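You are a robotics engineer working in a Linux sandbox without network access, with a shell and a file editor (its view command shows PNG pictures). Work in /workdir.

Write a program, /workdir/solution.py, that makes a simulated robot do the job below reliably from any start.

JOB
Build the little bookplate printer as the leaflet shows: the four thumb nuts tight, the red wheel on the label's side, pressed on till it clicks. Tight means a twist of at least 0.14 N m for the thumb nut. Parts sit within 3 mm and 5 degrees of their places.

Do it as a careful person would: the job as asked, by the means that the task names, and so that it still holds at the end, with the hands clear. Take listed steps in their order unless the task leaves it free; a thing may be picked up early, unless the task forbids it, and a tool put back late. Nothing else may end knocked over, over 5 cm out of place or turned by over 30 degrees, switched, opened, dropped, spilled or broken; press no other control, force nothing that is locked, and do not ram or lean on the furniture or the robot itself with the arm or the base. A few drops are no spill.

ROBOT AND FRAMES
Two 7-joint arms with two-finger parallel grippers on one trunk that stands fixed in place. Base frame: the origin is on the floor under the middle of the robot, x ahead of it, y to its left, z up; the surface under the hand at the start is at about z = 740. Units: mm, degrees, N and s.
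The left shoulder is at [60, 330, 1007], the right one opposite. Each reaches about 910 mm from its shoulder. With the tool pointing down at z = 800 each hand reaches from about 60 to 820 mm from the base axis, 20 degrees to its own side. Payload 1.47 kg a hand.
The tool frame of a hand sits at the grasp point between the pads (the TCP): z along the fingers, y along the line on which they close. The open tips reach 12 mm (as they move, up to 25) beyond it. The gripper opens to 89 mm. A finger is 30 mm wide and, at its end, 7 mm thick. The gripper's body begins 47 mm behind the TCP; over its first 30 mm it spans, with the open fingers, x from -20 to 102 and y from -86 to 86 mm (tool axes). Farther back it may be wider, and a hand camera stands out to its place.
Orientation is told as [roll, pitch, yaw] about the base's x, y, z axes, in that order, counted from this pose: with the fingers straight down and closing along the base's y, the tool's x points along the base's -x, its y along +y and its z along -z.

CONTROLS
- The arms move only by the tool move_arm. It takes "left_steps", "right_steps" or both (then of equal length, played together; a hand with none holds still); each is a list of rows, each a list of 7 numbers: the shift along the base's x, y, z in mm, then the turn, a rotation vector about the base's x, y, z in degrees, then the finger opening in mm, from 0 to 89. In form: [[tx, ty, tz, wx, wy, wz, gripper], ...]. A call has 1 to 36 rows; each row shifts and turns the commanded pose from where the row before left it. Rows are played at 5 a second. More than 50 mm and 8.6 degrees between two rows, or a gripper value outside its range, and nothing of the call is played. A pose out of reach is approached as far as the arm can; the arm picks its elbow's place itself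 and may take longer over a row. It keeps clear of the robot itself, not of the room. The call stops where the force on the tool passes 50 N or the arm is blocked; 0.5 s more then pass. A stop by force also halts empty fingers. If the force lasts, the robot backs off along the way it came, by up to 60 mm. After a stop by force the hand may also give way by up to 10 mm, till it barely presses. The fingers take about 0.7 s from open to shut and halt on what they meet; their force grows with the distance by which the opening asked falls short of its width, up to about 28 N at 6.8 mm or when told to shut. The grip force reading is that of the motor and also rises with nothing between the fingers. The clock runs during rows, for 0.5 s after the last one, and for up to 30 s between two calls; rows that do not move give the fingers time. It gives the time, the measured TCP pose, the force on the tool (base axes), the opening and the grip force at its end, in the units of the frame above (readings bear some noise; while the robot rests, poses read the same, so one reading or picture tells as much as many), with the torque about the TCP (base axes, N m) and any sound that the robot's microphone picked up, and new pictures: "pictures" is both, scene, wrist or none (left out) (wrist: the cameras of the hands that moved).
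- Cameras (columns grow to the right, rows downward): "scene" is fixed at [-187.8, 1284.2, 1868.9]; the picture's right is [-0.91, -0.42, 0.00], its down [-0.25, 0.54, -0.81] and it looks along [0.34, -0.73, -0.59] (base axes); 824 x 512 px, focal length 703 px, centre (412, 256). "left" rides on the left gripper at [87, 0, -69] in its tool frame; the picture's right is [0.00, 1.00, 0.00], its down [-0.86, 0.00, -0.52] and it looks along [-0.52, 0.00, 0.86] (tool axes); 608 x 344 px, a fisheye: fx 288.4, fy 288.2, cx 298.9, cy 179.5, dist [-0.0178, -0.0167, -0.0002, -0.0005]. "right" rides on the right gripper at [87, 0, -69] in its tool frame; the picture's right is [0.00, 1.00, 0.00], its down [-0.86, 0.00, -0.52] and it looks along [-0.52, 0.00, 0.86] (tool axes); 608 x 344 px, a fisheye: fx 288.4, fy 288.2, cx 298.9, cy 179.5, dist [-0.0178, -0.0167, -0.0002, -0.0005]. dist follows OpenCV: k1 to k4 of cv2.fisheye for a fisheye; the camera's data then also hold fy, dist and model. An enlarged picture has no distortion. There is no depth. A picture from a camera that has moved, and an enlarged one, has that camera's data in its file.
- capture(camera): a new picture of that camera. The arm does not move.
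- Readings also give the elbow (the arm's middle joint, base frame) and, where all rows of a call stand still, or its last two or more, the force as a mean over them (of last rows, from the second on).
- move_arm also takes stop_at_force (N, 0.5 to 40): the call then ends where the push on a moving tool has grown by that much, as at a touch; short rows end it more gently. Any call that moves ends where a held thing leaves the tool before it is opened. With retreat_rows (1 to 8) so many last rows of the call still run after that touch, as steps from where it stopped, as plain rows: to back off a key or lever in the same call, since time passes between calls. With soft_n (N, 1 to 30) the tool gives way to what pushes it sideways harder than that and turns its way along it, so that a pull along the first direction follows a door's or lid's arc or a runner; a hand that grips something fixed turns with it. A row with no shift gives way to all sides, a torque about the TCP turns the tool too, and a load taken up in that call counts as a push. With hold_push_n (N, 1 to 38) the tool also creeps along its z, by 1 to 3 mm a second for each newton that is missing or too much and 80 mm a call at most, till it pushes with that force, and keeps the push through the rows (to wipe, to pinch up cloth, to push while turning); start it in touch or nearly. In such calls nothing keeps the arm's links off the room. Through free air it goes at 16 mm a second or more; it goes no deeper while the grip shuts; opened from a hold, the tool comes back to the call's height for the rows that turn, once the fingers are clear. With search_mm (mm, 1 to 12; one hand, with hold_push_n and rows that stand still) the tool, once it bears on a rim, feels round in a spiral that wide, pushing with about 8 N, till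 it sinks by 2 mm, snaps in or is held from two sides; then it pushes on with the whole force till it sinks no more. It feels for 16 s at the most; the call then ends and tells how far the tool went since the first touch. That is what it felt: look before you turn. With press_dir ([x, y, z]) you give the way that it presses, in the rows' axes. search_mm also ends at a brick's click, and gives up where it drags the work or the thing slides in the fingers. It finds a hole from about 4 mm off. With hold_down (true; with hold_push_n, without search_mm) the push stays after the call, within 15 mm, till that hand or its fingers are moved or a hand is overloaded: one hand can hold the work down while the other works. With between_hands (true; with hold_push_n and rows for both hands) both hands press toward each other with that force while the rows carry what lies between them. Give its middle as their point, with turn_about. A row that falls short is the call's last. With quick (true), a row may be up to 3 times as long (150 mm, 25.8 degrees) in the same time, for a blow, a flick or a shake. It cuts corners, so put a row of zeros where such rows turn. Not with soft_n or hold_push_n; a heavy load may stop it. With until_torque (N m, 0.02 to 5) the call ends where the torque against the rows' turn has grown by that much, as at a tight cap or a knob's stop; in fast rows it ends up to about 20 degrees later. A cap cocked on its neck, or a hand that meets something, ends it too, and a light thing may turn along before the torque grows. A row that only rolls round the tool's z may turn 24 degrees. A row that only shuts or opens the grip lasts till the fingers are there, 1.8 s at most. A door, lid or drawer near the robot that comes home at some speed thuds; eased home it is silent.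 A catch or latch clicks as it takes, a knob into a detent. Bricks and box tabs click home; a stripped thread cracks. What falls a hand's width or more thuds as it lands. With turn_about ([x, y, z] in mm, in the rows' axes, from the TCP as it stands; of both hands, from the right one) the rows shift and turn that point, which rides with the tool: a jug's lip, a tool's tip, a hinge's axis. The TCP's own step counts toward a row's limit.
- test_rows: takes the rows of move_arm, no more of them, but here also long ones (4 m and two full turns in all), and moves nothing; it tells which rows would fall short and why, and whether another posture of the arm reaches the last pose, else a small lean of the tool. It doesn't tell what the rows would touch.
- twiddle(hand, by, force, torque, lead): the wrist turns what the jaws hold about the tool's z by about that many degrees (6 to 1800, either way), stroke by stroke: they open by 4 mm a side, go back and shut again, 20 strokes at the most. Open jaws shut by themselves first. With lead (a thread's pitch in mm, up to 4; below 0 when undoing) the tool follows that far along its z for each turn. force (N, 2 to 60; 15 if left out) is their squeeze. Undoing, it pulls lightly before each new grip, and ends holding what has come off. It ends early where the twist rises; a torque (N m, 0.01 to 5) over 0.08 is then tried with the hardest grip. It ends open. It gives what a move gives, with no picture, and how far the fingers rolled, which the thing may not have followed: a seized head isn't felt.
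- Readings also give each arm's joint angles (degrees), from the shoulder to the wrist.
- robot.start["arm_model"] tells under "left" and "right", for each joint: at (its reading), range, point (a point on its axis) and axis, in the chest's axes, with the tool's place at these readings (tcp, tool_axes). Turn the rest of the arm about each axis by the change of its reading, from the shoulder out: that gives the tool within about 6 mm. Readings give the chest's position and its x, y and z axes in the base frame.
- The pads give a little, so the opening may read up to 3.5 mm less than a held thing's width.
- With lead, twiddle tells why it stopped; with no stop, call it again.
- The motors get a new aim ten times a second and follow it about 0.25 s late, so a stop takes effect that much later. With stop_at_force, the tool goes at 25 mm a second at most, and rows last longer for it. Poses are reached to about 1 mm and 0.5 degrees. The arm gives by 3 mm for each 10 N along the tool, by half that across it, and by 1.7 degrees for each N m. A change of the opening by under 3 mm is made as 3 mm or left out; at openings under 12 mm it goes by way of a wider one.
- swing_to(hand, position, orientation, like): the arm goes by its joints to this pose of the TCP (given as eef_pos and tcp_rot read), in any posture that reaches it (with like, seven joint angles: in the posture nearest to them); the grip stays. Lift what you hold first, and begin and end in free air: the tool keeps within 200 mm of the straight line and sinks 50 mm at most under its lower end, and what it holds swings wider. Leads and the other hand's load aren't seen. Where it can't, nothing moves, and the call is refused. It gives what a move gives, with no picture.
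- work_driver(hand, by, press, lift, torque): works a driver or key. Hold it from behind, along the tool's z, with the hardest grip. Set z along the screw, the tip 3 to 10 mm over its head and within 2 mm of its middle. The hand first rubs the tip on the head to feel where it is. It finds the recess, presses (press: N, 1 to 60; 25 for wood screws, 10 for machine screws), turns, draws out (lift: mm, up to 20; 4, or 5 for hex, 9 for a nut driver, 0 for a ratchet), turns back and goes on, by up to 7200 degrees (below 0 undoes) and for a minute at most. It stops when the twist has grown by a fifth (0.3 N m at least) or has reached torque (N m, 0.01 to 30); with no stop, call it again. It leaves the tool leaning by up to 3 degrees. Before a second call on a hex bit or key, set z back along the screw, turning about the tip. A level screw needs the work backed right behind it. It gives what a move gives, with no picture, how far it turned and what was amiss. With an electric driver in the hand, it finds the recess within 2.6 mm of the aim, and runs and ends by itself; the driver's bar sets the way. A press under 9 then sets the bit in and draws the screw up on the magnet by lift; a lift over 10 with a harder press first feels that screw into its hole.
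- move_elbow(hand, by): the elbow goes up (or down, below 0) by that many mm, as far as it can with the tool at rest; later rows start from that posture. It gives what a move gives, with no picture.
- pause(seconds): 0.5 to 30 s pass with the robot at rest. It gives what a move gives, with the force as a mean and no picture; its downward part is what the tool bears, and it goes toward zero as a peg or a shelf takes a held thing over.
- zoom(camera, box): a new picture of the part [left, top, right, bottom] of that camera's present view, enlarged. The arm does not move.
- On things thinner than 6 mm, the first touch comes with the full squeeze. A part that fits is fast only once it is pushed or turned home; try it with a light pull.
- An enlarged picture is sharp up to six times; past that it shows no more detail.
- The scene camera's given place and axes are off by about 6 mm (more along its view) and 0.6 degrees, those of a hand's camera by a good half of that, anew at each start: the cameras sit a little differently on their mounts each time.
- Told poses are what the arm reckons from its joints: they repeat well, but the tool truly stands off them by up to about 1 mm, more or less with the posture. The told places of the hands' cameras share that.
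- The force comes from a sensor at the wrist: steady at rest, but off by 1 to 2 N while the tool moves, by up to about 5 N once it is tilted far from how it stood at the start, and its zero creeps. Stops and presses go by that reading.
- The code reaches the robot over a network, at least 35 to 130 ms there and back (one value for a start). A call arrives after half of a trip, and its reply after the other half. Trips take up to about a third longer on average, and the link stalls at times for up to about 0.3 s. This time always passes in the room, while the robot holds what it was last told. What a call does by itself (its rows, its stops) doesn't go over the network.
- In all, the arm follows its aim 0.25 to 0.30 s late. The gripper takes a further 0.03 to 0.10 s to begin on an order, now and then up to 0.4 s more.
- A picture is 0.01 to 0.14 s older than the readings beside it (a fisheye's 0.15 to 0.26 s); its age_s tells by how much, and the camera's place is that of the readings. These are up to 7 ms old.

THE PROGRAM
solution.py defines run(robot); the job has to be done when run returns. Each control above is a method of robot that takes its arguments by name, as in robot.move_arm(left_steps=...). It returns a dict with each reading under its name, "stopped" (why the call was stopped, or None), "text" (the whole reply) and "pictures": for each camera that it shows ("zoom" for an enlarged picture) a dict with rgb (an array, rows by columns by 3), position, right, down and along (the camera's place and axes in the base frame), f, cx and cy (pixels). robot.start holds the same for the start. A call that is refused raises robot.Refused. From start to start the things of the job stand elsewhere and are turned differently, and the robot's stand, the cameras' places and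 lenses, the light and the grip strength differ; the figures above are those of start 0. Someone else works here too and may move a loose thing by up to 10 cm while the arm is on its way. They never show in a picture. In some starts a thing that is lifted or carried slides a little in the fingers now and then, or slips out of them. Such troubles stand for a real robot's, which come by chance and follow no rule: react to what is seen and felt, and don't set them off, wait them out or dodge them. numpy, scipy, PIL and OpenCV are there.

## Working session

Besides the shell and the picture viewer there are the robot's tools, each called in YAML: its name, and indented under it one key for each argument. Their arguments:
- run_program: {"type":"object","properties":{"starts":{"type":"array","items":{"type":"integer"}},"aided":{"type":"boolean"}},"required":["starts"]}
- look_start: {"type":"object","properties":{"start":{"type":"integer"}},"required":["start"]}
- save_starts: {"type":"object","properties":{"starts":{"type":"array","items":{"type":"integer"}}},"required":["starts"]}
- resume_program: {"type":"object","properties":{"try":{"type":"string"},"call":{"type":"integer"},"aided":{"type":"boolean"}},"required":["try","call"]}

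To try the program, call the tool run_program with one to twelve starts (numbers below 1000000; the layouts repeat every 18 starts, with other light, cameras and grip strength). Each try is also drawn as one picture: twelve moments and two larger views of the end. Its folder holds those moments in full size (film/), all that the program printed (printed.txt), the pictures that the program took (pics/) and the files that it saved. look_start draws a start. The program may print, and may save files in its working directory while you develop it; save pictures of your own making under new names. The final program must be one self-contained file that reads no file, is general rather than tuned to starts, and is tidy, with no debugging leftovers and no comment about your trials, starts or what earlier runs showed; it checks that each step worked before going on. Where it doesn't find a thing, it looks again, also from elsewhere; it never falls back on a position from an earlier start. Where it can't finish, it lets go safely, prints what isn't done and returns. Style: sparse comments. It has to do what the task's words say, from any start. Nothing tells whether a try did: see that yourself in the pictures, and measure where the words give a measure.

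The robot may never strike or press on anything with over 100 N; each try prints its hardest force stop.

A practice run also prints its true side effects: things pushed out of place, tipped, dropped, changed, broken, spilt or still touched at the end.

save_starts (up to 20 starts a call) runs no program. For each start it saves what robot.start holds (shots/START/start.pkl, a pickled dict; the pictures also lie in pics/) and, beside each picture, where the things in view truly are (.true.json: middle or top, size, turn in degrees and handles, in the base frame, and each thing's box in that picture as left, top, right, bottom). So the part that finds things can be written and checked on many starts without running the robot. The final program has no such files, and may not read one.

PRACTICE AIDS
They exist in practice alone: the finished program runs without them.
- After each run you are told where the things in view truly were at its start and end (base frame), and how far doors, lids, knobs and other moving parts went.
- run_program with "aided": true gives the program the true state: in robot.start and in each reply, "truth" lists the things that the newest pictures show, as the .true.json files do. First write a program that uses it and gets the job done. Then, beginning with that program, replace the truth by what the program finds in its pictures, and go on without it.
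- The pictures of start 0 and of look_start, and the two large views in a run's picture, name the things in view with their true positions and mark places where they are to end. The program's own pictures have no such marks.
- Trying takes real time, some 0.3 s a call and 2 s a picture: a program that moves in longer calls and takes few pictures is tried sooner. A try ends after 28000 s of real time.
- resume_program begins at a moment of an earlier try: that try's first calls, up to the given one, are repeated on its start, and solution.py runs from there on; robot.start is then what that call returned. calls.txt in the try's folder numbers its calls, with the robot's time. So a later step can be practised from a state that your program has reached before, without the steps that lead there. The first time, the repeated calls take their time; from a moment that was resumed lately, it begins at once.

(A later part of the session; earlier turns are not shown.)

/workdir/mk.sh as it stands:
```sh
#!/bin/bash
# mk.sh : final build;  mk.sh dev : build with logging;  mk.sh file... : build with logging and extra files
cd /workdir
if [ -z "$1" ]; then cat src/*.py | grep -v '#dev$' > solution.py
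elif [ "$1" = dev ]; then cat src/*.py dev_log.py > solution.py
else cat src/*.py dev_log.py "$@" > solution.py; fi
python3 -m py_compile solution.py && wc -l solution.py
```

```bash
cd /workdir && cat src/d_arm.py && cat tmp/mc.py && cat tmp/all_mock.sh
```

```text
# ---------------------------------------------------------------- arms

SPARE = np.array([15, 15, 15, 42, 15, 15, 22])


class Trouble(Exception):
    """A step did not work as planned."""


def split_yaw(R):
    """R as a turn about the vertical after the smallest tilt."""
    q = Rotation.from_matrix(R @ DOWN).as_quat()
    yaw = math.degrees(2 * math.atan2(q[2], q[3]))
    return yaw, rotvec(turn(Z, -yaw) @ R @ DOWN)


class Arm:
    def __init__(self, robot, name):
        self.robot, self.name, self.side = robot, name, 1 if name == "left" else -1
        self.read(robot.start)
        self.opening, self.held, self.hold, self.width = 89.0, None, None, 0.0
        model = robot.start["arm_model"][name]
        chest = pose(robot.start["chest position"], np.array(robot.start["chest axes"]).T)
        self.points, self.axes = apply(chest, model["point"]), unit(np.array(model["axis"]) @ chest[:3, :3].T)
        self.zero, self.limits = np.array(model["at"]), np.array(model["range"])
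        self.tool = chest @ pose(model["tcp"], Rotation.from_matrix(np.array(model["tool_axes"]).T).as_matrix())
        self.shoulder, self.missed = self.points[0], []
        self.lens = robot.start["pictures"][name]
        self.told = inv(self.T) @ camera_pose(self.lens)
        self.camera, self.sureness = self.told, 0.0

    def read(self, reply):
        n = self.name
        self.T = pose(reply[n + "_eef_pos"], Rotation.from_euler("xyz", reply[n + "_tcp_rot"], degrees=True).as_matrix() @ DOWN)
        self.force, self.moment = np.array(reply[n + "_force"]), np.array(reply[n + "_moment"])
        self.gap, self.joints = reply[n + "_finger_gap"], np.array(reply[n + "_joint angles"])
        self.reply = reply
        return reply

    @property
    def at(self):
        return self.T[:3, 3].copy()

    def chain(self, q):
        """The tool's pose and each joint's point and axis at these angles."""
        M, points, axes = np.eye(4), [], []
        for p, a, change in zip(self.points, self.axes, q - self.zero):
            points.append(apply(M, p))
            axes.append(M[:3, :3] @ a)
            R = cv2.Rodrigues(a * math.radians(change))[0]
            M = M @ pose(p - R @ p, R)
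        return M @ self.tool, np.array(points), np.array(axes)

    def wrist(self, T):
        return T[:3, 3] - 200 * T[:3, 2] - self.shoulder

    def wound(self, T):
        """The yaw of a pose counted from the shoulder's direction, the way that the last joint winds: 0 to 360."""
        return (self.side * (split_yaw(T[:3, :3])[0] - heading(self.wrist(T)))) % 360

    def solve(self, T, spare=1.0):
        """Joint angles with the elbow up that reach T with some room to spare, or None."""
        wrist = self.wrist(T)
        from_trunk = math.hypot(wrist[0], max(self.side * wrist[1], 0), wrist[2])
        if from_trunk < 110 + 90 * spare or sum(np.linalg.norm(wrist - other) < 45 for other in self.missed) > 1:
            return None
        q = np.array([10 - self.side * heading(wrist), 15, -15, 100, 0, 65, self.wound(T) - 180])
        for _ in range(40):
            M, points, axes = self.chain(q)
            error = np.append(T[:3, 3] - M[:3, 3], 5 * rotvec(T[:3, :3] @ M[:3, :3].T))
            if np.abs(error).max() < 0.5:
                inside = (q > self.limits[:, 0] + spare * SPARE) & (q < self.limits[:, 1] - spare * np.minimum(SPARE, 22))
                return q if inside.all() else None
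            J = np.vstack([np.radians(np.cross(axes, M[:3, 3] - points)).T, 5 * axes.T])
            step = J.T @ np.linalg.solve(J @ J.T + 0.02 * np.eye(6), error)
            q = q + step * min(1, 20 / np.abs(step).max())
        return None

    def twisted(self):
        """Whether the wrist has flipped over, which costs reach."""
        q = self.solve(self.T, 0)
        return q is not None and abs(q[4] - self.joints[4]) > 110

    def play(self, rows, **options):
        """Plays rows, in several calls if need be; tells whether they were stopped."""
        for first in range(0, len(rows), 36):
            part = [[float(v) for v in row] for row in rows[first:first + 36]]
            reply = self.read(self.robot.move_arm(**{self.name + "_steps": part}, pictures="none", **options))
            self.opening = part[-1][6]
            self.feel()
            if reply["stopped"]:
                return True
        return False

    def feel(self):
        if self.held and self.gap < self.width - 5.5:
            kind, self.held = self.held.kind, None
            raise Trouble(f"the {kind} slipped out of the fingers")

    def route(self, goals, pace):
        """The poses on the way through the goals; wide turns go the way that the last joint allows."""
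        poses, T, wound = [], self.T, self.wound(self.T)
        wound += 360 * round((self.joints[6] + 180 - wound) / 360)
        for goal in goals:
            (yaw0, tilt0), (yaw1, tilt1) = split_yaw(T[:3, :3]), split_yaw(goal[:3, :3])
            sweep = wrap(yaw1 - yaw0)
            if abs(sweep) > 12:
                sweep += 360 * round((self.side * (self.wound(goal) - wound) - sweep) / 360)
            d = goal[:3, 3] - T[:3, 3]
            n = max(1, math.ceil(max(np.linalg.norm(d) / pace, (abs(sweep) + np.linalg.norm(tilt1 - tilt0)) / 8)))
            poses += [pose(T[:3, 3] + d * k, turn(Z, yaw0 + sweep * k) @ turn(tilt0 + (tilt1 - tilt0) * k, 1) @ DOWN)
                      for k in np.arange(1, n + 1) / n]
            T, wound = goal, self.wound(goal)
        return poses

    def go(self, *goals, gap=None, pace=40.0, settle=0, **options):
        gap, poses = self.opening if gap is None else gap, [self.T] + self.route(goals, pace)
        rows = [[*(b - a)[:3, 3], *rotvec(b[:3, :3] @ a[:3, :3].T), gap] for a, b in zip(poses, poses[1:])]
        return self.play(rows + [[0] * 6 + [gap]] * settle, **options)

    def shift(self, d, pace=40.0, gap=None, settle=0, **options):
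        gap, n = self.opening if gap is None else gap, max(1, math.ceil(np.linalg.norm(d) / pace))
        return self.play([[*(np.asarray(d) / n), 0, 0, 0, gap]] * n + [[0] * 6 + [gap]] * settle, **options)

    def press(self, force, way=-Z, rows=2, **options):
        self.play([[0] * 6 + [self.opening]] * rows, hold_push_n=force, press_dir=[float(v) for v in way], **options)

    def swing(self, T):
        """Goes to a pose in the usual posture."""
        q, angles = self.solve(T), Rotation.from_matrix(T[:3, :3] @ DOWN).as_euler("xyz", degrees=True)
        try:
            self.read(self.robot.swing_to(hand=self.name, position=T[:3, 3].tolist(), orientation=angles.tolist(),
                                          **({} if q is None else {"like": q.tolist()})))
        except self.robot.Refused:
            self.go(T)

    def off(self, T):
        """How far the tool is from a pose, in mm or degrees."""
        return max(np.linalg.norm(T[:3, 3] - self.at), np.linalg.norm(rotvec(T[:3, :3] @ self.T[:3, :3].T)))

    def grip(self, gap):
        self.play([[0] * 6 + [gap]] * 2)

    def rest(self, seconds=0.5):
        self.read(self.robot.pause(seconds=seconds))
        self.feel()

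    def boxes(self, T=None, gap=None, camera=True):
        T = self.T if T is None else T
        return [(T @ B, half) for B, half in gripper_boxes(self.gap if gap is None else gap, camera)]

    def pixels(self, points):
        """Where points of the room lie in the fisheye picture."""
        c = apply(inv(self.T @ self.camera), points)
        r = np.hypot(c[..., 0], c[..., 1]) + 1e-9
        t = np.arctan2(r, c[..., 2])
        t = t * (1 + sum(k * np.minimum(t, 1.3) ** (2 * i + 2) for i, k in enumerate(self.lens["dist"])))
        return c[..., :2] * (t / r)[..., None] * [self.lens["f"], self.lens["fy"]] + [self.lens["cx"], self.lens["cy"]]

    def zoom(self, points):
        """An enlarged picture that takes in these points."""
        height, width = self.lens["rgb"].shape[:2]
        uv = self.pixels(np.asarray(points, float))
        low = np.clip(uv.min(0) - 6, 0, [width - 60, height - 60])
        high = np.clip(uv.max(0) + 6, low + 60, [width, height])
        return self.robot.zoom(camera=self.name, box=[int(v) for v in (*low, *high)])["pictures"]["zoom"]

    def view(self, points):
        return View(self.zoom(points), self.T @ self.camera, self.boxes(camera=False))

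    def calibrate(self):
        """Finds the camera's place on the hand from pictures of the fingers."""
        pairs = []
        for gap in (40, 89):
            self.grip(gap)
            self.rest()
            shape = finger_shape(self.gap)
            frame = [(x, s * (gap / 2 + 16), z) for x, z in ((22, 32), (-15, -20)) for s in (-1, 1)]
            pairs.append((View(self.zoom(apply(self.T, frame)), self.told), shape))
        offsets = sorted(itertools.product((0, -2.5, 2.5, -5, 5), (0, -2.5, 2.5, -5, 5), (0, -6, 6)), key=np.linalg.norm)
        for offset in offsets:
            start = pose(self.told[:3, :3] @ offset)
            T = fit(pairs, np.eye(4), (4, 4, 5, 0.25, 0.25, 0.25), (24, 16, 12, 8, 5, 3, 2), start=start)
            share = support(pairs, T)
            if share > self.sureness:
                self.camera, self.sureness = inv(T) @ self.told, share
            if share > 0.93:
                break
        log("calibrated", self.name, self.camera[:3, 3], self.sureness, offset)  #dev


def camera_pose(picture):
    axes = np.stack([picture["right"], picture["down"], picture["along"]], 1)
    return pose(picture["position"], Rotation.from_matrix(axes).as_matrix())
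"""Dry run of fetch() for parts that lie anyhow. usage: mc.py seed n kind[:rest,..] ..."""
import sys,time; sys.path[:0]=['/workdir','/workdir/tmp']
ARGS=sys.argv[1:]; sys.argv=sys.argv[:1]
src=open('tmp/mock.py').read().split('for S in [int(a)')[0]
exec(src)
import glob,collections
VERB='-v' in ARGS; ARGS=[a for a in ARGS if a!='-v']
asides=[]
def lg(*a):
    if a[0]=='aside':
        asides.append(a)
    if VERB and a[0] in('aside','plan'): print('     ',*a)
G['log']=lg
Arm.swing=lambda self,T: (setattr(self,'T',T),setattr(self,'joints',self.solve(T)))
def load(path):
    d=pickle.load(open(path,'rb')); r=R()
    job = Mock.__new__(Mock); job.__dict__.update(d); job.robot, job.memo, job.arms, job.failures = r, {}, [], (Trouble,)
    for x in d["arms"]:
        a = Arm.__new__(Arm); a.__dict__.update(x); a.robot, a.held = r, None; job.arms.append(a)
    job.bench = Bench.__new__(Bench); job.bench.__dict__.update(d["bench"]); job.loose = [Thing(*t) for t in d["loose"]]
    return job
BEFORE={'bearing':['bearing1'],'short roller':['bearing2'],'block':['short_roller1','block1'],'plate':['block2'],'felt':['plate1'],'long roller':['felt1'],'cap':['long_roller1','cap1'],'nut':['cap2','nut1','nut2','nut3'],'wheel':['nut4']}
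RUNS=sorted(os.path.dirname(p) for r in ('027','030','031','032') for p in glob.glob(f'runs/{r}_*/state_wheel1.pkl'))
def case(spec,seed):
    kind,_,rests=spec.partition(':'); rng=np.random.default_rng(seed)
    run=RUNS[rng.integers(len(RUNS))]; st=rng.choice(BEFORE[kind]); job=JOB[0]=load(f'{run}/state_{st}.pkl')
    parts=[t for t in job.loose if t.kind==kind]; th=parts[0]
    for t in parts[1:]: job.loose.remove(t)
    rests,_,where=rests.partition(':')
    k=int(rng.choice(rests.split(','))) if rests else rng.integers(len(RESTS[kind])); rest,h=RESTS[kind][k]
    for _ in range(3000):
        p=th.T[:3,3]+rng.uniform(0,1)*(job.base-th.T)[:3,3]+rng.normal(size=3)*45
        if where=='deck': p=apply(job.base,rng.uniform(-1,1,3)*[100,55,0])
        T=pose([*p[:2],0],turn(Z,rng.uniform(0,360))@rest)
        q=apply(inv(job.bench.mat),T[:3,3]); out=(np.abs(q)-MAT/2)[:2].max()
        if out>25 or abs(out)<10 or (out>0 and q[0]>0): continue
        T[2,3]=job.bench.top+h-(MAT[2] if out>0 else 0)+(DECK if where=='deck' else 0)
        if clearance(SHAPES[kind].placed(shifted(T,1.2*Z)),job.room(th))>0.6: break
    else: return None
    th.lay(T,True); job.now=kind+'0'; warned.clear(); asides.clear(); t=time.time(); ok=True
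    try: job.fetch(kind,job.places(kind)[0])
    except Trouble as e: ok=False
    return ok,len(asides),time.time()-t,f'{spec} seed {seed} {run[5:]} {st} rest {k} at {T[:3,3].round()} rel {apply(inv(job.base),T[:3,3]).round()[:2]} up {T[2,:3].round(1)} yaw {heading(T[:3,0]):.0f}'
if __name__=='__main__':
    if not VERB: warn=lambda *a:None
    seed,n=int(ARGS[0]),int(ARGS[1])
    for spec in ARGS[2:]:
        res=[]
        for s in range(seed,seed+n):
            r=case(spec,s)
            if r is None: continue
            res.append(r)
            if not r[0] and sum(not x[0] for x in res)<=4: print('  FAIL',r[1],'%.0fs'%r[2],r[3],flush=True)
        print(spec,'ok %d/%d'%(sum(r[0] for r in res),len(res)),'asides',sorted(collections.Counter(r[1] for r in res if r[0]).items()),'time mean %.0f max %.0f'%(np.mean([r[2] for r in res]),max(r[2] for r in res)),flush=True)
cd /workdir
(OMP_NUM_THREADS=1 timeout 560 python3 tmp/mock.py 0 2 4 6 8 10 12 14 16 > tmp/o1.txt 2>&1 & OMP_NUM_THREADS=1 timeout 560 python3 tmp/mock.py 1 3 5 7 9 11 13 15 17 > tmp/o2.txt 2>&1; wait); cat tmp/o1.txt tmp/o2.txt | cut -c1-220
```

```bash
cd /workdir && cat src/c_models.py && cat dev_log.py && cat tmp/x2.py
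```

```text
# ---------------------------------------------------------------- the gripper and the parts

RODS = [(a, b) for b in (43, -43) for a in (-30, 30)]
ROD_TOP, PLATE_TOP, DECK = 112.0, 60.0, 14.0
TABLE, MAT = 740.0, np.array([280.0, 860.0, 9.0])


def tip(gap):
    """How far the finger tips reach beyond the TCP."""
    return float(np.interp(gap, [0, 16, 26, 32, 40, 50, 58, 70, 89], [24.3, 25.2, 25.1, 24.7, 24.0, 22.7, 21.0, 18.4, 12.2]))


def finger_shape(gap):
    shape, end = Shape(), tip(gap) - 0.003 * gap
    for s in (-1, 1):
        y = s * 0.505 * gap
        shape.line([15.7, y + s * 7.1, end - 4], [15.7, y + s * 7.1, end - (14 if gap > 60 else 11)], X, X, 0.7)
        shape.line([14.7, y + s * 2.7, end - 1], [14.7, y + s * 6.3, end - 1], X, X, 0.5)
        shape.line([11, y, end - 1.15], [-11, y, end - 1.15], X, X, 1)
        shape.line([-15, y, end - 5], [-15, y, end - 30], X, X, 1)
    return shape


def span(low, high):
    low, high = np.asarray(low, float), np.asarray(high, float)
    return pose((low + high) / 2), np.abs(high - low) / 2


def gripper_boxes(gap, camera=True):
    end, y = tip(gap), gap / 2
    boxes = [span((-23, -50, -70), (23, 50, -45)), span((-34, -47, -140), (34, 47, -70))]
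    for s in (-1, 1):
        boxes += [span((-16, s * y, end - 42), (16, s * (y + 7.2), end)),
                  span((-9, s * y, end - 42), (9, s * (y + 13), end - 10)),
                  span((-13, s * (y + 3), end - 60), (13, s * (y + 24), end - 36)),
                  span((-10, s * (y + 20), end - 76), (10, s * (50 + 0.84 * y), end - 50))]
    if camera:
        boxes += [span((-54, -17, -122), (-30, 17, -78)), span((-48, -48, -260), (48, 48, -140)),
                  span((20, -14, -128), (80, 14, -47)), (pose((96, 0, -80), turn(Y, -31)), np.array([14, 17, 13.0]))]
    return boxes


def bar_shape(height, notches):
    shape, half = Shape(), height / 2
    shape.block((0, 0, 0), (84, 16, height), 1.5, bevel=0.15,
                keep=lambda p: (abs(p[:, 0]) > 7.4) | ~np.isin(np.sign(p[:, 2]), notches))
    for s, a in itertools.product((-1, 1), repeat=2):
        shape.ring((a * 30.1, 0, s * half), 4.8, s * Z, 20, mark=1)
        if s in notches:
            shape.line((a * 6.6, -7, s * half), (a * 6.6, 7, s * half), s * Z, s * Z, 1.5, mark=3)
            shape.ring((0, a * 8, s * half), 6.5, a * Y, 12, arc=(-75, 75), u=-s * Z, mark=1)
    return shape


def nut_shape():
    """The origin is the middle of the head; the collar is below it."""
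    shape = Shape()
    for s in (-1, 1):
        shape.ring((0, 0, s * 4.5), 12.8, s * Z, 36, solid=True)
    shape.side((0, 0, -4), (0, 0, 4), 12.8, 1.2)
    shape.ring((0, 0, 4.5), 4.3, Z, 24, mark=1)
    shape.ring((0, 0, -8.5), 4.3, -Z, 24, mark=1)
    shape.ring((0, 0, -8.5), 8.0, -Z, 30, solid=True, mark=1)
    shape.side((0, 0, -8.2), (0, 0, -4.8), 8.0, 1.0, mark=1)
    shape.boxes = [(pose(R=turn(Z, a)), np.array([12.5, 5.2, 4.5])) for a in (0, 45, 90, 135)]
    return shape


def roller_shape(reach):
    """The axis is x; the stub at +x ends at reach."""
    shape = Shape()
    for s, end in ((-1, 53), (1, reach)):
        shape.ring((s * 32.8, 0, 0), 15.8, s * X, 36, solid=True)
        shape.ring((s * (end - 0.3), 0, 0), 5.4, s * X, 16, solid=True)
        shape.side((s * 35, 0, 0), (s * (end - 2), 0, 0), 5.9, 1.5)
    shape.side((-31, 0, 0), (31, 0, 0), 16)
    shape.boxes = [(pose(R=turn(X, a)), np.array([33, 14.7, 6.1])) for a in (0, 45, 90, 135)]
    shape.boxes.append(span((-53, -4.5, -4.5), (reach, 4.5, 4.5)))
    return shape


def slab_shape(size):
    shape = Shape()
    shape.block((0, 0, 0), size, 2.5, 2.0, 0.3)
    shape.rows[:, 12] = np.abs(shape.rows[:, 4]) > 0.5
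    return shape


def mat_shape():
    """The origin is the middle of its top."""
    shape = Shape()
    shape.block((0, 0, -MAT[2] / 2), MAT, 8, 8, keep=lambda p: p[:, 2] > -1)
    return shape


def wheel_shape():
    """The origin is the middle of the rim; the hub is below it."""
    shape = Shape()
    shape.ring((0, 0, -21.6), 11, -Z, 30, solid=True, mark=2)
    shape.side((0, 0, -21), (0, 0, -8), 10.85, 1.5, mark=2)
    for s in (-1, 1):
        shape.ring((0, 0, s * 3.5), 29, s * Z, 60, solid=True)
        shape.ring((0, 0, s * 6.5), 25.9, s * Z, 48)
    shape.ring((0, 0, 7.9), 6.9, Z, 20, solid=True, mark=1)
    shape.boxes = [(pose(R=turn(Z, a)), np.array([26.5, 11, 6])) for a in (0, 45, 90, 135)]
    shape.boxes.append(span((-8, -8, -21.5), (8, 8, 0)))
    return shape


def base_shape():
    """The origin is under its middle; x runs along it and the label faces -y."""
    shape = Shape()
    shape.block((0, 0, 6.9), (209.5, 115.6, 13.4), 3, 4)
    for s in (-1, 1):
        shape.block((s * 68.2, 0, 32.9), (11.5, 67.7, 37.8), 3, 4)
    for a, b in RODS:
        shape.side((a, b, 16), (a, b, 109), 3.95, 2)
        shape.ring((a, b, ROD_TOP), 3, Z, 12)
        shape.boxes.append(span((a - 3.4, b - 3.4, DECK), (a + 3.4, b + 3.4, ROD_TOP)))
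        shape.boxes.append((pose((68.2 * np.sign(a), 31.8 * np.sign(b), 54)), np.array([5.7, 2.1, 2])))
    return shape


SHAPES = {"base": base_shape(), "bearing": bar_shape(22, [1]), "block": bar_shape(46, [-1, 1]),
          "cap": bar_shape(16, [-1]), "nut": nut_shape(), "short roller": roller_shape(53),
          "long roller": roller_shape(78), "plate": slab_shape((190, 56, 8)), "felt": slab_shape((110, 52, 5)),
          "wheel": wheel_shape(), "mat": mat_shape()}
BARS = {"bearing": 22.0, "block": 46.0, "cap": 16.0}
ROUND, SLABS, EITHER_WAY = ("nut", "wheel"), ("plate", "felt"), ("block", "plate", "felt")


# ---- development logging
import pickle as _pickle, os as _os
np.set_printoptions(precision=2, suppress=True, linewidth=170)
_LOG = open("log.txt", "w", buffering=1)
_N = [0]
def log(*a):
    print(*a, file=_LOG)
def truth_of(robot, name):
    tr = robot.start["truth"]; things = tr["things"] if isinstance(tr, dict) else tr
    return [t for t in things if t["name"] == name]
_view = Arm.view
def _logged_view(self, points):
    z = self.zoom(points); _N[0] += 1
    v = View(z, self.T @ self.camera, self.boxes(camera=False)); v.number = _N[0]
    _os.makedirs("v", exist_ok=True)
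    cv2.imwrite("v/%03d.png" % _N[0], z["rgb"][:, :, ::-1])
    _pickle.dump(dict(f=z["f"], cx=z["cx"], cy=z["cy"], T=self.T, camera=self.camera, gap=self.gap, hand=self.name), open("v/%03d.pkl" % _N[0], "wb"))
    log("  view", _N[0], self.name, self.at, round(self.gap, 1))
    return v
Arm.view = _logged_view
_read = Arm.read
def _logged_read(self, reply):
    r = _read(self, reply)
    extra = [l for l in reply["text"].split("\n") if not l.startswith(("left", "right", "chest", "clock"))]
    y, t = split_yaw(self.T[:3, :3])
    log("   ", reply["clock"], self.name[0], self.at, "yaw %.1f" % y, t[:2], "F", self.force, "M", self.moment, "gap", self.gap, "q", self.joints.round().astype(int), " | ".join(extra)[:260])
    return r
Arm.read = _logged_read
def save_state(job, tag):
    d = {k: v for k, v in job.__dict__.items() if k not in ("robot", "memo", "arms", "loose", "bench", "failures")}
    d["arms"] = [{k: v for k, v in a.__dict__.items() if k not in ("robot", "reply", "held")} for a in job.arms]
    d["loose"] = [(t.kind, t.T, t.flat) for t in job.loose]
    d["bench"] = job.bench.__dict__
    _pickle.dump(d, open("state_%s.pkl" % tag, "wb"))
    log("STATE", tag, "clock", max(a.reply["clock"] for a in job.arms))
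def load_state(robot, path, offline=False):
    d = _pickle.load(open(path, "rb"))
    job = Job.__new__(Job); job.__dict__.update(d); job.robot, job.memo, job.arms, job.failures = robot, {}, [], (Trouble, robot.Refused)
    for x in d["arms"]:
        a = Arm.__new__(Arm); a.__dict__.update(x); a.robot, a.held = robot, None; a.__dict__.setdefault("missed", []); job.arms.append(a)
    job.bench = Bench.__new__(Bench); job.bench.__dict__.update(d["bench"])
    job.loose = [Thing(*t) for t in d["loose"]]
    if not offline:
        r = robot.pause(seconds=0.5)
        for a in job.arms: a.read(r)
    return job
_run = run
def run(robot):
    _run(robot)

def run(robot):
    job = load_state(robot, "/workdir/runs/027_start64/state_nut4.pkl")
    for k, limit in ((0, 0.18), (1, 0.30), (2, 0.40)):
        P = STEPS["nut"][k]
        job.built = [b for b in job.built if b[0] != "nut" or np.abs(b[1] - P).max() > 1]
        th = Thing("nut", job.base @ P); job.loose.append(th)
        job.memo = {}
        plan = job.plan(th, [th.T], stroke, job.room(th))
        job.seize(plan); arm = plan.arm
        arm.grip(0); arm.rest(0.5); m0 = 0; y0 = split_yaw(arm.T[:3, :3])[0]; out = []
        for i in range(45):
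            arm.play([[0, 0, 0, 0, 0, -1.0, 0]]); arm.rest(0.5)
            out.append("%.2f" % (arm.moment[2] - m0))
            if abs(arm.moment[2] - m0) > limit: break
        print("nut", k, "yaw %.1f" % (split_yaw(arm.T[:3, :3])[0] - y0), " ".join(out))
        job.let_go(arm, plan.last_gap); job.built.append(("nut", P))
    for a in job.arms: job.park(a)
```

```bash
cd /workdir && ./mk.sh dev && bash tmp/all_mock.sh
```

```text
1887 solution.py
== layout 0
    aside cap [398.3 391.5 748. ] [-0. -1. -0.] -> [510.8 239.6 759.6] [ 0.  -0.5  0.9] [0. 0. 1.] 29.9 16.1 left 84.0 pitch 30 32
    aside nut [331.3 295.  753. ] [-0.7  0.   0.7] -> [510.9 199.6 760.6] [-0.6  0.   0.8] [0. 0. 1.] 16.9 9.5 right 25.5 pitch 0 9
  sim 1086 s, compute 18 s []
== layout 2
    aside block [708.4 278.1 772. ] [ 0. -0.  1.] -> [570.6 139.  772. ] [0. 0. 1.] [0. 0. 1.] 34.4 11.5 left 84.0 pitch 30 30
    aside nut [430.4  87.7 752.7] [-0.7  0.   0.7] -> [490.6 139.  759.6] [-0.3  0.   1. ] [0. 0. 1.] 19.1 9.8 right 25.5 pitch 30 1
    aside wheel [ 626.5 -445.4  769.5] [-0.  0.  1.] -> [ 630.2 -441.1  778. ] [0. 1. 0.] [0. 1. 0.] 38.8 17.5 right 58 pitch 50 40
  sim 1138 s, compute 57 s [('wheel0', 38.3)]
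== layout 4
  !! start: unreachable left [ 451.5  324.7 1049.9] yaw 0 tilt 0 in begin
    aside nut [274.8 482.6 752.5] [-0.7  0.   0.7] -> [434.9 453.3 760.6] [-0.5 -0.3  0.8] [0. 0. 1.] 24.5 11.8 left 25.5 pitch 22 13
    aside nut [534.6 411.3 757.5] [ 0. -0.  1.] -> [474.9 453.3 757.5] [0. 0. 1.] [0. 0. 1.] 20.9 5.9 left 25.5 pitch 10 10
  sim 1058 s, compute 18 s []
== layout 6
    aside block [653. 221. 772.] [0. 0. 1.] -> [520.8 277.6 772. ] [0. 0. 1.] [0. 0. 1.] 24.8 10.5 left 84.0 pitch 20 20
  !! block1: hand hit -0.4 left [505.4 251.  812.7] in fly
  sim 1091 s, compute 19 s []
== layout 8
    aside nut [330.1 367.  754.5] [-0.7  0.   0.7] -> [489.  227.7 760.6] [-0.5  0.3  0.8] [0. 0. 1.] 18.3 9.0 right 25.5 pitch 21 5
    aside nut [323.3 307.8 752.8] [-1.  0. -0.] -> [529.  307.7 760.8] [-0.6  0.   0.8] [0. 0. 1.] 28.1 15.2 right 25.5 pitch 10 44
  sim 1065 s, compute 17 s []
== layout 10
    aside nut [378.5 360.2 753.1] [-0.8  0.   0.7] -> [517.5 429.4 760.6] [-0.6  0.   0.8] [0. 0. 1.] 20.2 11.1 left 25.5 pitch 10 23
  sim 1028 s, compute 21 s []
== layout 12
    aside block [570.9 134.2 772. ] [ 0. -0.  1.] -> [539.6 237.8 772. ] [0. 0. 1.] [0. 0. 1.] 3.1 1.5 left 16.0 pitch 0 0
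    aside bearing [739.9 282.1 760. ] [-0. -0.  1.] -> [599.4 377.8 760. ] [0. 0. 1.] [0. 0. 1.] 24.6 8.7 left 84.0 pitch 20 20
    aside bearing [724.8 401.8 760. ] [0. 0. 1.] -> [599.4 377.8 760. ] [0. 0. 1.] [0. 0. 1.] 15.8 6.5 left 16.0 pitch 20 20
  sim 1111 s, compute 22 s []
== layout 14
    aside nut [379.4 196.8 753.9] [-0.7  0.   0.7] -> [440.4 199.6 760.6] [-0.6  0.   0.8] [0. 0. 1.] 16.0 9.1 right 25.5 pitch 10 2
  sim 1085 s, compute 16 s []
== layout 16
    aside cap [683. 365. 757.] [0. 0. 1.] -> [490.9 229.6 757. ] [0. 0. 1.] [0. 0. 1.] 19.8 10.8 left 84.0 pitch 10 10
  sim 1028 s, compute 19 s []
== layout 1
    aside nut [593. 210. 757.] [0. 0. 1.] -> [510.9 199.6 757.5] [0. 0. 1.] [0. 0. 1.] 22.2 8.2 right 25.5 pitch 20 20
  sim 1070 s, compute 17 s []
== layout 3
    aside cap [546. 255. 757.] [0. 0. 1.] -> [500.8 309.6 757. ] [0. 0. 1.] [0. 0. 1.] 29.7 12.5 right 84.0 pitch 30 30
    aside nut [303. 399. 757.] [0. 0. 1.] -> [480.8 369.6 757.5] [0. 0. 1.] [0. 0. 1.] 17.7 8.2 left 25.5 pitch 20 20
  sim 1096 s, compute 19 s []
== layout 5
    aside nut [426. 267. 748.] [0. 0. 1.] -> [510.9 219.6 757.5] [0. 0. 1.] [0. 0. 1.] 11.4 5.3 left 25.5 pitch 0 0
  sim 1021 s, compute 18 s []
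== layout 7
    aside cap [375.4 253.1 748. ] [-0. -1. -0.] -> [579.6 183.8 759.6] [ 0.  -0.5  0.9] [0. 0. 1.] 30.0 16.1 right 84.0 pitch 30 32
  sim 1114 s, compute 20 s []
== layout 9
    aside cap [357.5  87.6 757. ] [-0.  0.  1.] -> [ 499.6 -330.4  757. ] [0. 0. 1.] [0. 0. 1.] 7.4 1.8 right 16.0 pitch 0 0
    aside bearing [339.9 410.6 760. ] [ 0. -0.  1.] -> [402.  369.9 760.1] [0. 0. 1.] [0. 0. 1.] 14.2 2.5 left 16.0 pitch 10 10
    aside wheel [ 526.9 -431.   769.5] [-0.  0.  1.] -> [ 519.4 -390.5  778. ] [1. 0. 0.] [1. 0. 0.] 39.0 17.5 right 58 pitch 40 50
  sim 1144 s, compute 53 s [('wheel0', 35.8)]
== layout 11
    aside cap [372.5 232.8 748. ] [-0.  0.  1.] -> [519.6 190.3 757. ] [0. 0. 1.] [0. 0. 1.] 8.4 2.0 left 16.0 pitch 0 0
    aside nut [375.9 115.3 752.8] [-1.  0. -0.] -> [499.6 190.3 760.6] [-0.6  0.   0.8] [0. 0. 1.] 25.6 13.6 right 25.5 pitch 20 34
  sim 1082 s, compute 18 s []
== layout 13
    aside bearing [384.7 442.9 761.4] [-0.1 -0.3  1. ] -> [540.6 273.9 760. ] [0. 0. 1.] [0. 0. 1.] 14.9 7.0 left 84.0 pitch 9 15
    aside nut [428.  530.  752.4] [-0.3  0.   0.9] -> [500.2 473.9 757.5] [0. 0. 1.] [0. 0. 1.] 15.1 7.5 left 25.5 pitch 14 7
    aside nut [402.2 347.7 757.4] [-0.2  0.   1. ] -> [520.4 373.9 757.5] [0. 0. 1.] [0. 0. 1.] 13.1 5.6 left 25.5 pitch 0 10
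  sim 1090 s, compute 20 s []
== layout 15
    aside bearing [735. 125. 760.] [0. 0. 1.] -> [540.9 139.6 760. ] [0. 0. 1.] [0. 0. 1.] 11.6 1.6 left 16.0 pitch 0 0
    aside nut [695. 344. 757.] [0. 0. 1.] -> [540.9 159.6 757.5] [0. 0. 1.] [0. 0. 1.] 10.3 5.2 left 25.5 pitch 0 0
  sim 1124 s, compute 29 s []
== layout 17
    aside nut [428.7 428.2 749.1] [-0.3  0.   1. ] -> [510.9 448.7 757.5] [0. 0. 1.] [0. 0. 1.] 13.5 6.6 left 25.5 pitch 0 18
  sim 1055 s, compute 17 s []
```

```bash
cd /workdir && cat src/f_find.py
```

```text
# ---------------------------------------------------------------- finding things

CELL, LEAFLET = 4.0, 440.0
# The share of its edges from which a part counts as surely seen.
SURE = 0.55
COLOURS = {"base": "green", "plate": "pale", "felt": "pale", "long roller": "pale", "short roller": "grey",
           "wheel": "red", "block": "green", "bearing": "brass", "cap": "black", "nut": "brass"}
FAMILY = {"pale": "grey", "black": "grey"}
UPRIGHT, SIDE, OVER = np.eye(3), turn(X, 90), turn(X, 180)
# How each kind can lie on a flat top, with the height of its origin.
RESTS = {"base": [(UPRIGHT, 0)], "plate": [(UPRIGHT, 4), (OVER, 4)], "felt": [(UPRIGHT, 2.5), (OVER, 2.5)],
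         "long roller": [(UPRIGHT, 16)], "short roller": [(UPRIGHT, 16)],
         "wheel": [(UPRIGHT, 21.5), (SIDE, 29), (OVER, 7)], "nut": [(UPRIGHT, 8.5), (SIDE, 12.8), (OVER, 4.5)]}
RESTS.update({kind: [(UPRIGHT, h / 2), (SIDE, 8), (SIDE.T, 8), (OVER, h / 2)] for kind, h in BARS.items()})
# The heights of the battens and cradles that some parts are laid out on.
SPACERS = {"plate": 8, "felt": 8, "long roller": 2, "short roller": 2}
# Other ways round that look much the same.
TWINS = {"bearing": [SIDE, SIDE.T, OVER], "cap": [SIDE, SIDE.T, OVER], "nut": [OVER], "wheel": [OVER],
         "long roller": [turn(Z, 180)]}


class Thing:
    def __init__(self, kind, T, flat=True, share=1.0):
        self.kind, self.shape, self.share = kind, SHAPES[kind], share
        self.lay(T, flat)

    def lay(self, T, flat):
        """Sets the pose; of the poses that look the same it takes the most upright one."""
        R = T[:3, :3]
        if self.kind.endswith("roller") and abs(R[2, 0]) < 0.99:
            y = unit(np.cross(Z, R[:, 0]))
            R = np.stack([R[:, 0], y, np.cross(R[:, 0], y)], 1)
        elif self.kind in ROUND:
            y = unit(np.cross(Z, R[:, 2]) if abs(R[2, 2]) < 0.999 else np.cross(R[:, 2], X))
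            R = np.stack([np.cross(y, R[:, 2]), y, R[:, 2]], 1)
        elif self.kind in EITHER_WAY and R[2, 2] < -0.5:
            R = R @ OVER
        self.T, self.flat = pose(T[:3, 3], R), flat

    def boxes(self, T=None):
        return self.shape.placed(self.T if T is None else T)


def ramp(values, low, high):
    return np.clip((values - low) / (high - low), 0, 1)


def tints(view, mat):
    """How much each pixel looks like each colour, judged against the mat."""
    logs = np.log(view.smooth - 6)
    on_mat = view.cover(SHAPES["mat"].placed(mat), -4) & ~view.cover(view.blockers)
    shown = logs[on_mat] if on_mat.any() else logs.reshape(-1, 3)
    warm = np.minimum(shown[:, 0] - shown[:, 1], shown[:, 1] - shown[:, 2])
    r, g, b = np.moveaxis(logs - np.median(shown[warm >= np.percentile(warm, 40)], 0), 2, 0)
    green = ramp(g - r, 0.24, 0.34) * ramp(-r, -0.25, -0.1)
    grey = ramp(b - r, 0.08, 0.2) * (1 - green)
    brass = np.maximum(ramp(g - b, 0.14, 0.28), ramp(2 * g - b - r, 0.16, 0.3)) * (1 - green)
    return {"green": green, "grey": grey, "black": grey * ramp(-g, -0.15, 0.05), "pale": grey * ramp(g, -0.3, -0.05),
            "brass": brass, "red": ramp(r - g - 0.6 * np.maximum(g - b, 0), 0.25, 0.5)}


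def outline(views, shape, R, p, blur, count=60):
    """For many poses at once, how well the shape's edges lie on edges in the pictures (0 to 1)."""
    rows = shape.rows[np.linspace(0, len(shape.rows) - 1, count).astype(int)].astype(np.float32)
    R, p = R.astype(np.float32), p.astype(np.float32)
    points, tangents = rows[:, :3] @ R.transpose(0, 2, 1) + p[:, None], rows[:, 3:6] @ R.transpose(0, 2, 1)
    hits, seen = np.zeros(len(p)), np.full(len(p), 0.15 * count)
    for view in views:
        near = np.flatnonzero(view.inside(view.project(p), -0.3 * np.ptp(rows[:, :3], axis=0).max()))
        eye = ((view.eye - p[near])[:, None] @ R[near])[:, 0]
        facing = [eye @ n.T - (n * rows[:, :3]).sum(1) > 0.1 * np.linalg.norm(eye, axis=1)[:, None] for n in (rows[:, 6:9], rows[:, 9:12])]
        uv = view.project(points[near])
        along = view.project(points[near] + tangents[near]) - uv
        weight = (facing[0] | facing[1]) * view.inside(uv) * np.where(facing[0] & facing[1], 0.5, 1)
        u, v = np.moveaxis(np.rint(uv).astype(int) * (weight > 0)[..., None], 2, 0)
        slant = np.rint(np.arctan2(along[..., 1], along[..., 0]) * SLANTS / np.pi).astype(int) % SLANTS
        width = 4 * blur * np.maximum(1, 0.6 * view.f / np.linalg.norm(view.eye - p[near], axis=1))[:, None]
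        hits[near] += (weight / (1 + (view.distances[slant, v, u] / width) ** 2)).sum(1)
        seen[near] += weight.sum(1)
    return hits / seen


def evolve(score, R, p, spread, rng, axes=np.eye(3), rounds=5, keep=40, brood=16):
    """Improves the best of many poses by trying others round them; returns them best first, with their scores."""
    for k in range(rounds):
        merit = np.concatenate([score(R[i:i + 1500], p[i:i + 1500], 3.5 * 0.8 ** k) for i in range(0, len(p), 1500)])
        order = np.argsort(-merit)
        cells = np.hstack([np.rint(p / spread[:3].max() / 1.5), np.rint(3 * np.abs(R[:, :, 0]))])[order]
        best = order[np.sort(np.unique(cells, axis=0, return_index=True)[1])[:keep]]
        if k == rounds - 1:
            return [(pose(p[i], R[i]), merit[i]) for i in best]
        noise = rng.normal(size=(len(best), brood, 6)) * spread * 0.75 ** k * np.linspace(0, 1, brood)[:, None] ** 0.5
        R = Rotation.from_rotvec(np.radians(noise[..., 3:].reshape(-1, 3) @ axes.T)).as_matrix() @ np.repeat(R[best], brood, 0)
        p = (p[best, None] + noise[..., :3] @ axes.T).reshape(-1, 3)


def guesses(view, shape, T, spread, axes=np.eye(3)):
    """A few poses round T where the outline suits the picture."""
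    rng, spread = np.random.default_rng(0), np.asarray(spread, float)
    noise = rng.normal(size=(1500, 6)) * spread
    R, p = Rotation.from_rotvec(np.radians(noise[:, 3:] @ axes.T)).as_matrix() @ T[:3, :3], T[:3, 3] + noise[:, :3] @ axes.T
    found = evolve(lambda R, p, blur: outline([view], shape, R, p, blur, 120), R, p, spread / 3, rng, axes)
    return [U for U, _ in found[:5:2]]


def track(view, shape, T, spread, sigma, blockers=(), axes=np.eye(3)):
    """The pose near T that one picture shows, and the share of its edges seen."""
    pairs, best, reaches = [(view, shape)], (T, 0.0), (12, 8, 5, 3, 2, 2)
    for start, first in [(T, 0), (T, 3)] + [(U, 0) for U in guesses(view, shape, T, spread, axes)]:
        U = fit(pairs, T, sigma, reaches[first:], blockers, start, axes)
        share = support(pairs, U, blockers)
        if share > best[1] + 0.03:
            best = U, share
    return best


def find_mat(views):
    """The mat's pose, from its edges and from the lighter wood beyond its ends, and the share of edges seen."""
    shape, light = SHAPES["mat"], [np.log(view.smooth.sum(2)) for view in views]
    ends = np.array([[(x, s * (MAT[1] / 2 + d), 0) for x in range(-120, 121, 30) for s in (-1, 1)] for d in (-14, 14)])

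    def score(R, p, blur):
        merit = outline(views, shape, R, p, blur)
        for view, image in zip(views, light):
            inner, outer = (view.project(row @ R.transpose(0, 2, 1) + p[:, None]) for row in ends)
            rise = np.clip(view.sample(image, outer) - view.sample(image, inner), -0.15, 0.15)
            merit += (rise * (view.inside(inner) & view.inside(outer))).mean(1)
        return merit

    grid = np.array(list(itertools.product(range(330, 800, 8), range(-300, 301, 12), range(-8, 9, 2))), float)
    R = Rotation.from_rotvec(np.radians(grid[:, 2:]) * Z).as_matrix()
    p = np.column_stack([grid[:, :2], np.full(len(grid), TABLE + MAT[2])])
    found = evolve(score, R, p, np.array([5, 8, 0, 0, 0, 1]), np.random.default_rng(0))
    log("mat", [(T[:2, 3].round(), round(m, 2)) for T, m in found[:20:3]])  #dev
    pairs = [(view, shape) for view in views]
    T = fit(pairs, found[0][0], (10, 10, 0.01, 0.01, 0.01, 2))
    return T, support(pairs, T)


class Bench:
    """The mat, the table round it, and whatever stands behind it."""

    def __init__(self, mat, views):
        self.mat, self.top, self.far = mat, mat[2, 3], MAT[0] / 2
        place = lambda box: (mat @ box[0], box[1])
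        self.table = [place(span((-self.far - 30, -550, -60), (self.far + 140, 550, -MAT[2])))]
        self.solid = self.table + SHAPES["mat"].placed(mat)
        ys, bare, seen = np.arange(-550, 551, 10), 0, 0
        strip = apply(mat, [[(self.far + x, y, -MAT[2]) for x in (30, 45, 60)] for y in ys])
        for view in views:
            uv = view.project(strip)
            shown = view.inside(uv) & (view.sample(np.float32(view.cover(view.blockers, 2)), uv) == 0)
            shown &= np.abs(strip[..., 1] - view.eye[1]) < 200
            bare = bare + (shown & (view.sample(sum(tints(view, mat).values()), uv) < 0.3)).sum(1)
            seen = seen + shown.sum(1)
        taken = np.convolve(bare < 0.5 * seen, np.ones(3), "same") > 0
        self.behind = []
        for first, last in np.flatnonzero(np.diff(np.r_[0, taken, 0])).reshape(-1, 2):
            low, high = ys[first], ys[last - 1]
            if high - low > 90:
                board = pose((self.far + 70, (low + high) / 2, 150), turn(Y, 19.3)), np.array([10, (high - low) / 2, 170])
                front = self.far + (40 if abs(high - low - LEAFLET) < 50 else 7)
                self.behind += [place(span((front, low, -MAT[2]), (self.far + 140, high, 67))), place(board)]
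            log("behind", low, high)  #dev

    def tops(self, kind, T, base):
        """The heights of the tops that a thing there may lie on."""
        outside = (np.abs(apply(inv(self.mat), T[:3, 3])) - MAT / 2)[:2].max()
        on_deck = base is not None and (np.abs(apply(inv(base), T[:3, 3]))[:2] < [105, 58]).all()
        tops = self.top + np.array([0, -MAT[2], DECK, PLATE_TOP, SPACERS.get(kind, 0)])
        return tops[[outside < 3, outside > -3, on_deck, on_deck and kind == "felt", outside < 0 and not on_deck]]


def levelled(kind, T, tops):
    """The nearest way of lying flat, and whether that is on one of the floors; None if the thing leans."""
    for rest, height in RESTS[kind]:
        up = T[:3, :3] @ rest[2]
        if kind.endswith("roller"):
            up = np.cross(T[:3, 0], np.cross(Z, T[:3, 0]))
        elif kind in ROUND and rest is SIDE:
            up = np.cross(T[:3, 2], np.cross(Z, T[:3, 2]))
        if angle(up, Z) < 14:
            R = turn(unit(np.cross(up, Z)), angle(up, Z)) @ T[:3, :3]
            z = min((floor + height for floor in tops), key=lambda z: abs(z - T[2, 3]))
            resting = abs(z - T[2, 3]) < 4.5
            return pose([*T[:2, 3], z if resting else T[2, 3]], R), resting
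    return None, False


def settle(views, kind, T, tops, blockers, reaches=(8, 5, 3, 2, 2)):
    """The best pose near T, either way round and leaning or flat: (pose, share of edges seen, whether flat)."""
    pairs, options = [(view, SHAPES[kind]) for view in views], []

    def judged(T):
        hits, marks = evidence(pairs, T, blockers)
        share = hits.sum() / max(len(hits), 40)
        return share + 1.6 * (hits - 0.5) @ marks / max(len(hits), 150), share, T

    for twin in [UPRIGHT] + TWINS.get(kind, []):
        merit, share, free = judged(fit(pairs, T @ pose(R=twin), (8, 8, 6, 8, 8, 10), reaches, blockers))
        options.append((merit, free, share, False))
        flat, resting = levelled(kind, free, tops)
        if flat is not None:
            lean = np.linalg.norm(rotvec(flat[:3, :3] @ free[:3, :3].T))
            sigma = (8, 8, 0.1 if resting and len(views) == 1 else 3, 0.02, 0.02, 10)
            flat_merit, flat_share, flat = judged(fit(pairs, flat, sigma, reaches[1:], blockers))
            if flat_share > share - ((0.6 if kind in SLABS else 0.25) if resting and lean < 4 else 0.05):
                options[-1] = max(merit, flat_merit) + 0.03 * resting, levelled(kind, flat, tops)[0], max(share, flat_share), True
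    log("   settle", kind, " ".join("%.2f/%.2f%s" % (s[0], s[2], "f" * s[3]) for s in options))  #dev
    merit, T, share, flat = max(options, key=lambda option: option[0] + 0.06 * (option is options[0] and len(views) == 1))
    return T, min(share, merit), flat


class Search:
    """Looks for parts in a set of views: by colour in a grid of cells over the bench, then by outline."""

    def __init__(self, views, bench, doubts, rng):
        self.views, self.bench, self.doubts, self.rng = views, bench, doubts, rng
        self.low, high = corners(bench.table).min(0) - 20, corners(bench.table).max(0) + 20
        self.low[2], high[2] = bench.top - MAT[2] - CELL / 2, bench.top + ROD_TOP + 30
        self.size = np.ceil((high - self.low) / CELL).astype(int)
        self.tints = [{colour: np.uint8(255 * tint) for colour, tint in tints(view, bench.mat).items()} for view in views]
        self.blind = [view.cover(view.blockers, 2) | view.cover(bench.behind, -3) | ~view.cover(bench.table) for view in views]
        self.free, self.ground = np.ones(self.size, bool), np.full(self.size[:2], bench.top)
        self.known, self.blockers, self.base = collections.defaultdict(list), [], None
        self.fill(bench.solid + bench.behind, -1.5)

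    def window(self, box, grow):
        """The ranges of the cells round a box."""
        low, high = (np.clip((f(corners([box], grow), 0) - self.low) / CELL, 0, self.size).astype(int) for f in (np.min, np.max))
        return tuple(map(slice, low, high))

    def fill(self, boxes, grow):
        for box in boxes:
            window = self.window(box, CELL)
            cells = self.low + CELL * np.moveaxis(np.mgrid[window], 0, -1)
            self.free[window] &= ~within(cells.reshape(-1, 3), [box], grow).reshape(cells.shape[:3])

    def add(self, kind, T):
        boxes = SHAPES[kind].placed(T)
        self.known[FAMILY.get(COLOURS[kind], COLOURS[kind])] += boxes
        self.blockers += boxes
        self.base = T if kind == "base" else self.base
        self.fill(boxes, -2)
        for box in boxes:
            ground = self.ground[self.window(box, 25)[:2]]
            ground[:] = np.maximum(ground, corners([box])[:, 2].max())

    def volume(self, colour, on_top):
        """How well each cell agrees with the colour in the views that show it."""
        sums = np.zeros((*self.size[[2, 0, 1]], 2), np.float32)
        for view, tint, blind in zip(self.views, self.tints, self.blind):
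            alike = view.cover([] if on_top else self.known[FAMILY.get(colour, colour)], 1.5)
            weight = ~blind & ~alike & ~(view.cover(self.blockers, 1.5) & (tint[colour] < 128))
            image = np.dstack([tint[colour] * weight / np.float32(255), weight])
            K = np.array([[view.f, 0, view.mid[0]], [0, view.f, view.mid[1]], [0, 0, 1]]) @ view.R.T
            for k, layer in enumerate(sums):
                H = K @ np.stack([CELL * Y, CELL * X, self.low + k * CELL * Z - view.eye], 1)
                layer += cv2.warpPerspective(image, H, layer.shape[1::-1], flags=cv2.INTER_NEAREST | cv2.WARP_INVERSE_MAP)
        return (self.free * np.moveaxis(sums[..., 0] / (sums[..., 1] + 0.4), 0, 2) ** 2).ravel()

    def doubt(self, kind, p):
        return sum(np.linalg.norm(p - spot, axis=-1) < 15 for what, spot in self.doubts if what == kind)

    def fitted(self, kind, T):
        """The thing that the views show near a pose; it counts for nothing if it lies inside another."""
        views = [view for view in self.views if view.inside(view.project(T[:3, 3]), -20)]
        T, share, flat = settle(views, kind, T, self.bench.tops(kind, T, self.base), self.blockers)
        inner = corners([(B, half / 2) for B, half in SHAPES[kind].placed(T)])
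        return Thing(kind, T, flat, share * (within(inner, self.blockers, -1).mean() < 0.3))

    def confirm(self, thing):
        """The thing, if it still lies about where it is thought to."""
        found = self.fitted(thing.kind, thing.T)
        log("confirm", thing.kind, found.T[:3, 3], (found.T - thing.T)[:3, 3], "%.2f" % found.share, found.flat)  #dev
        return found if found.share > SURE and not self.doubt(thing.kind, thing.T[:3, 3]) else None

    def find(self, kind, on_top=False):
        """One more part of a kind, or None. With on_top it may lie on something of its own colour."""
        shape, rng, volume = SHAPES[kind], self.rng, self.volume(COLOURS[kind], on_top)
        extent = corners(shape.boxes)
        points = rng.uniform(extent.min(0) - 9, extent.max(0) + 9, (4000, 3))
        core = points[within(points, shape.boxes, -0.5)][:24]
        halo = points[within(points, shape.boxes, 9) & ~within(points, shape.boxes, 5)][:32]
        probes, signs = np.vstack([core, halo]), np.repeat([1 / len(core), -0.8 / len(halo)], [len(core), len(halo)])
        strides = np.array([self.size[1] * self.size[2], self.size[2], 1])

        def filled(R, p):
            cell = np.rint((probes @ R.transpose(0, 2, 1) + p[:, None] - self.low) / CELL).astype(int)
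            return volume[np.clip(cell, 0, self.size - 1) @ strides] @ signs

        def score(R, p, blur):
            lowest = (R[:, 2] @ extent.T).min(1) + p[:, 2]
            ground = self.ground[tuple(np.clip((p - self.low) / CELL, 0, self.size - 1).astype(int).T[:2])]
            astray = np.maximum(self.bench.top - MAT[2] - 4 - lowest, 0) + np.maximum(lowest - ground - 13, 0)
            return filled(R, p) + 1.5 * outline(self.views, shape, R, p, blur) - 0.05 * astray - 0.15 * self.doubt(kind, p)

        middle = core.mean(0) if kind == "base" else np.zeros(3)
        seeds = np.flatnonzero(volume > 0.25)
        i, j, k = np.unravel_index(seeds, self.size)
        above = self.low[2] + CELL * k - self.ground[i, j] - middle[2]
        seeds = seeds[np.abs(above) <= CELL / 2 if kind == "base" else above < 45]
        if not len(seeds):
            return None
        seeds = rng.choice(seeds, min(len(seeds), 2500), False, volume[seeds] ** 2 / (volume[seeds] ** 2).sum())
        turns = [turn(Z, a) @ rest for rest, _ in RESTS[kind][:2] for a in range(0, 360, 8)]
        if kind != "base":
            turns += list(Rotation.from_quat(rng.normal(size=(500, 4))).as_matrix())
        turns = np.array(turns)
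        steps = np.rint((probes - middle) @ turns.transpose(0, 2, 1) / CELL).astype(int) @ strides
        rough = np.array([volume.take(seeds[:, None] + step, mode="clip") @ np.float32(signs) for step in steps])
        which = np.argpartition(-rough, 3, 0)[:3].copy()
        order = np.argsort(-np.take_along_axis(rough, which, 0).ravel())[:2500]
        R = turns[which.ravel()[order]]
        p = self.low + CELL * np.transpose(np.unravel_index(seeds[order % len(seeds)], self.size)) - R @ middle
        found = evolve(score, R, p, np.array([5, 5, 1, 0, 0, 3] if kind == "base" else [3, 3, 3, 6, 6, 5]), rng)
        results, tried = [], []
        for T, merit in found:
            if len(tried) < 3 and merit > found[0][1] - 0.15 and all(
                    np.linalg.norm(T[:3, 3] - U[:3, 3]) > 8 or np.abs(T[:3, :3].T @ U[:3, :3]).max(0).min() < 0.9 for U in tried):
                tried.append(T)
                results.append((self.fitted(kind, T), merit))
        thing, merit = max(results, key=lambda result: result[0].share + 0.5 * result[1])
        log("find", kind, on_top, thing.T[:3, 3], thing.T[2, :3], "merit %.2f filled %.2f share %.2f" % (merit, filled(thing.T[None, :3, :3], thing.T[None, :3, 3])[0], thing.share), thing.flat, len(seeds))  #dev
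        thing.share -= max(0, 1.35 - merit) / 2
        return thing if thing.share > 0.42 else None
```

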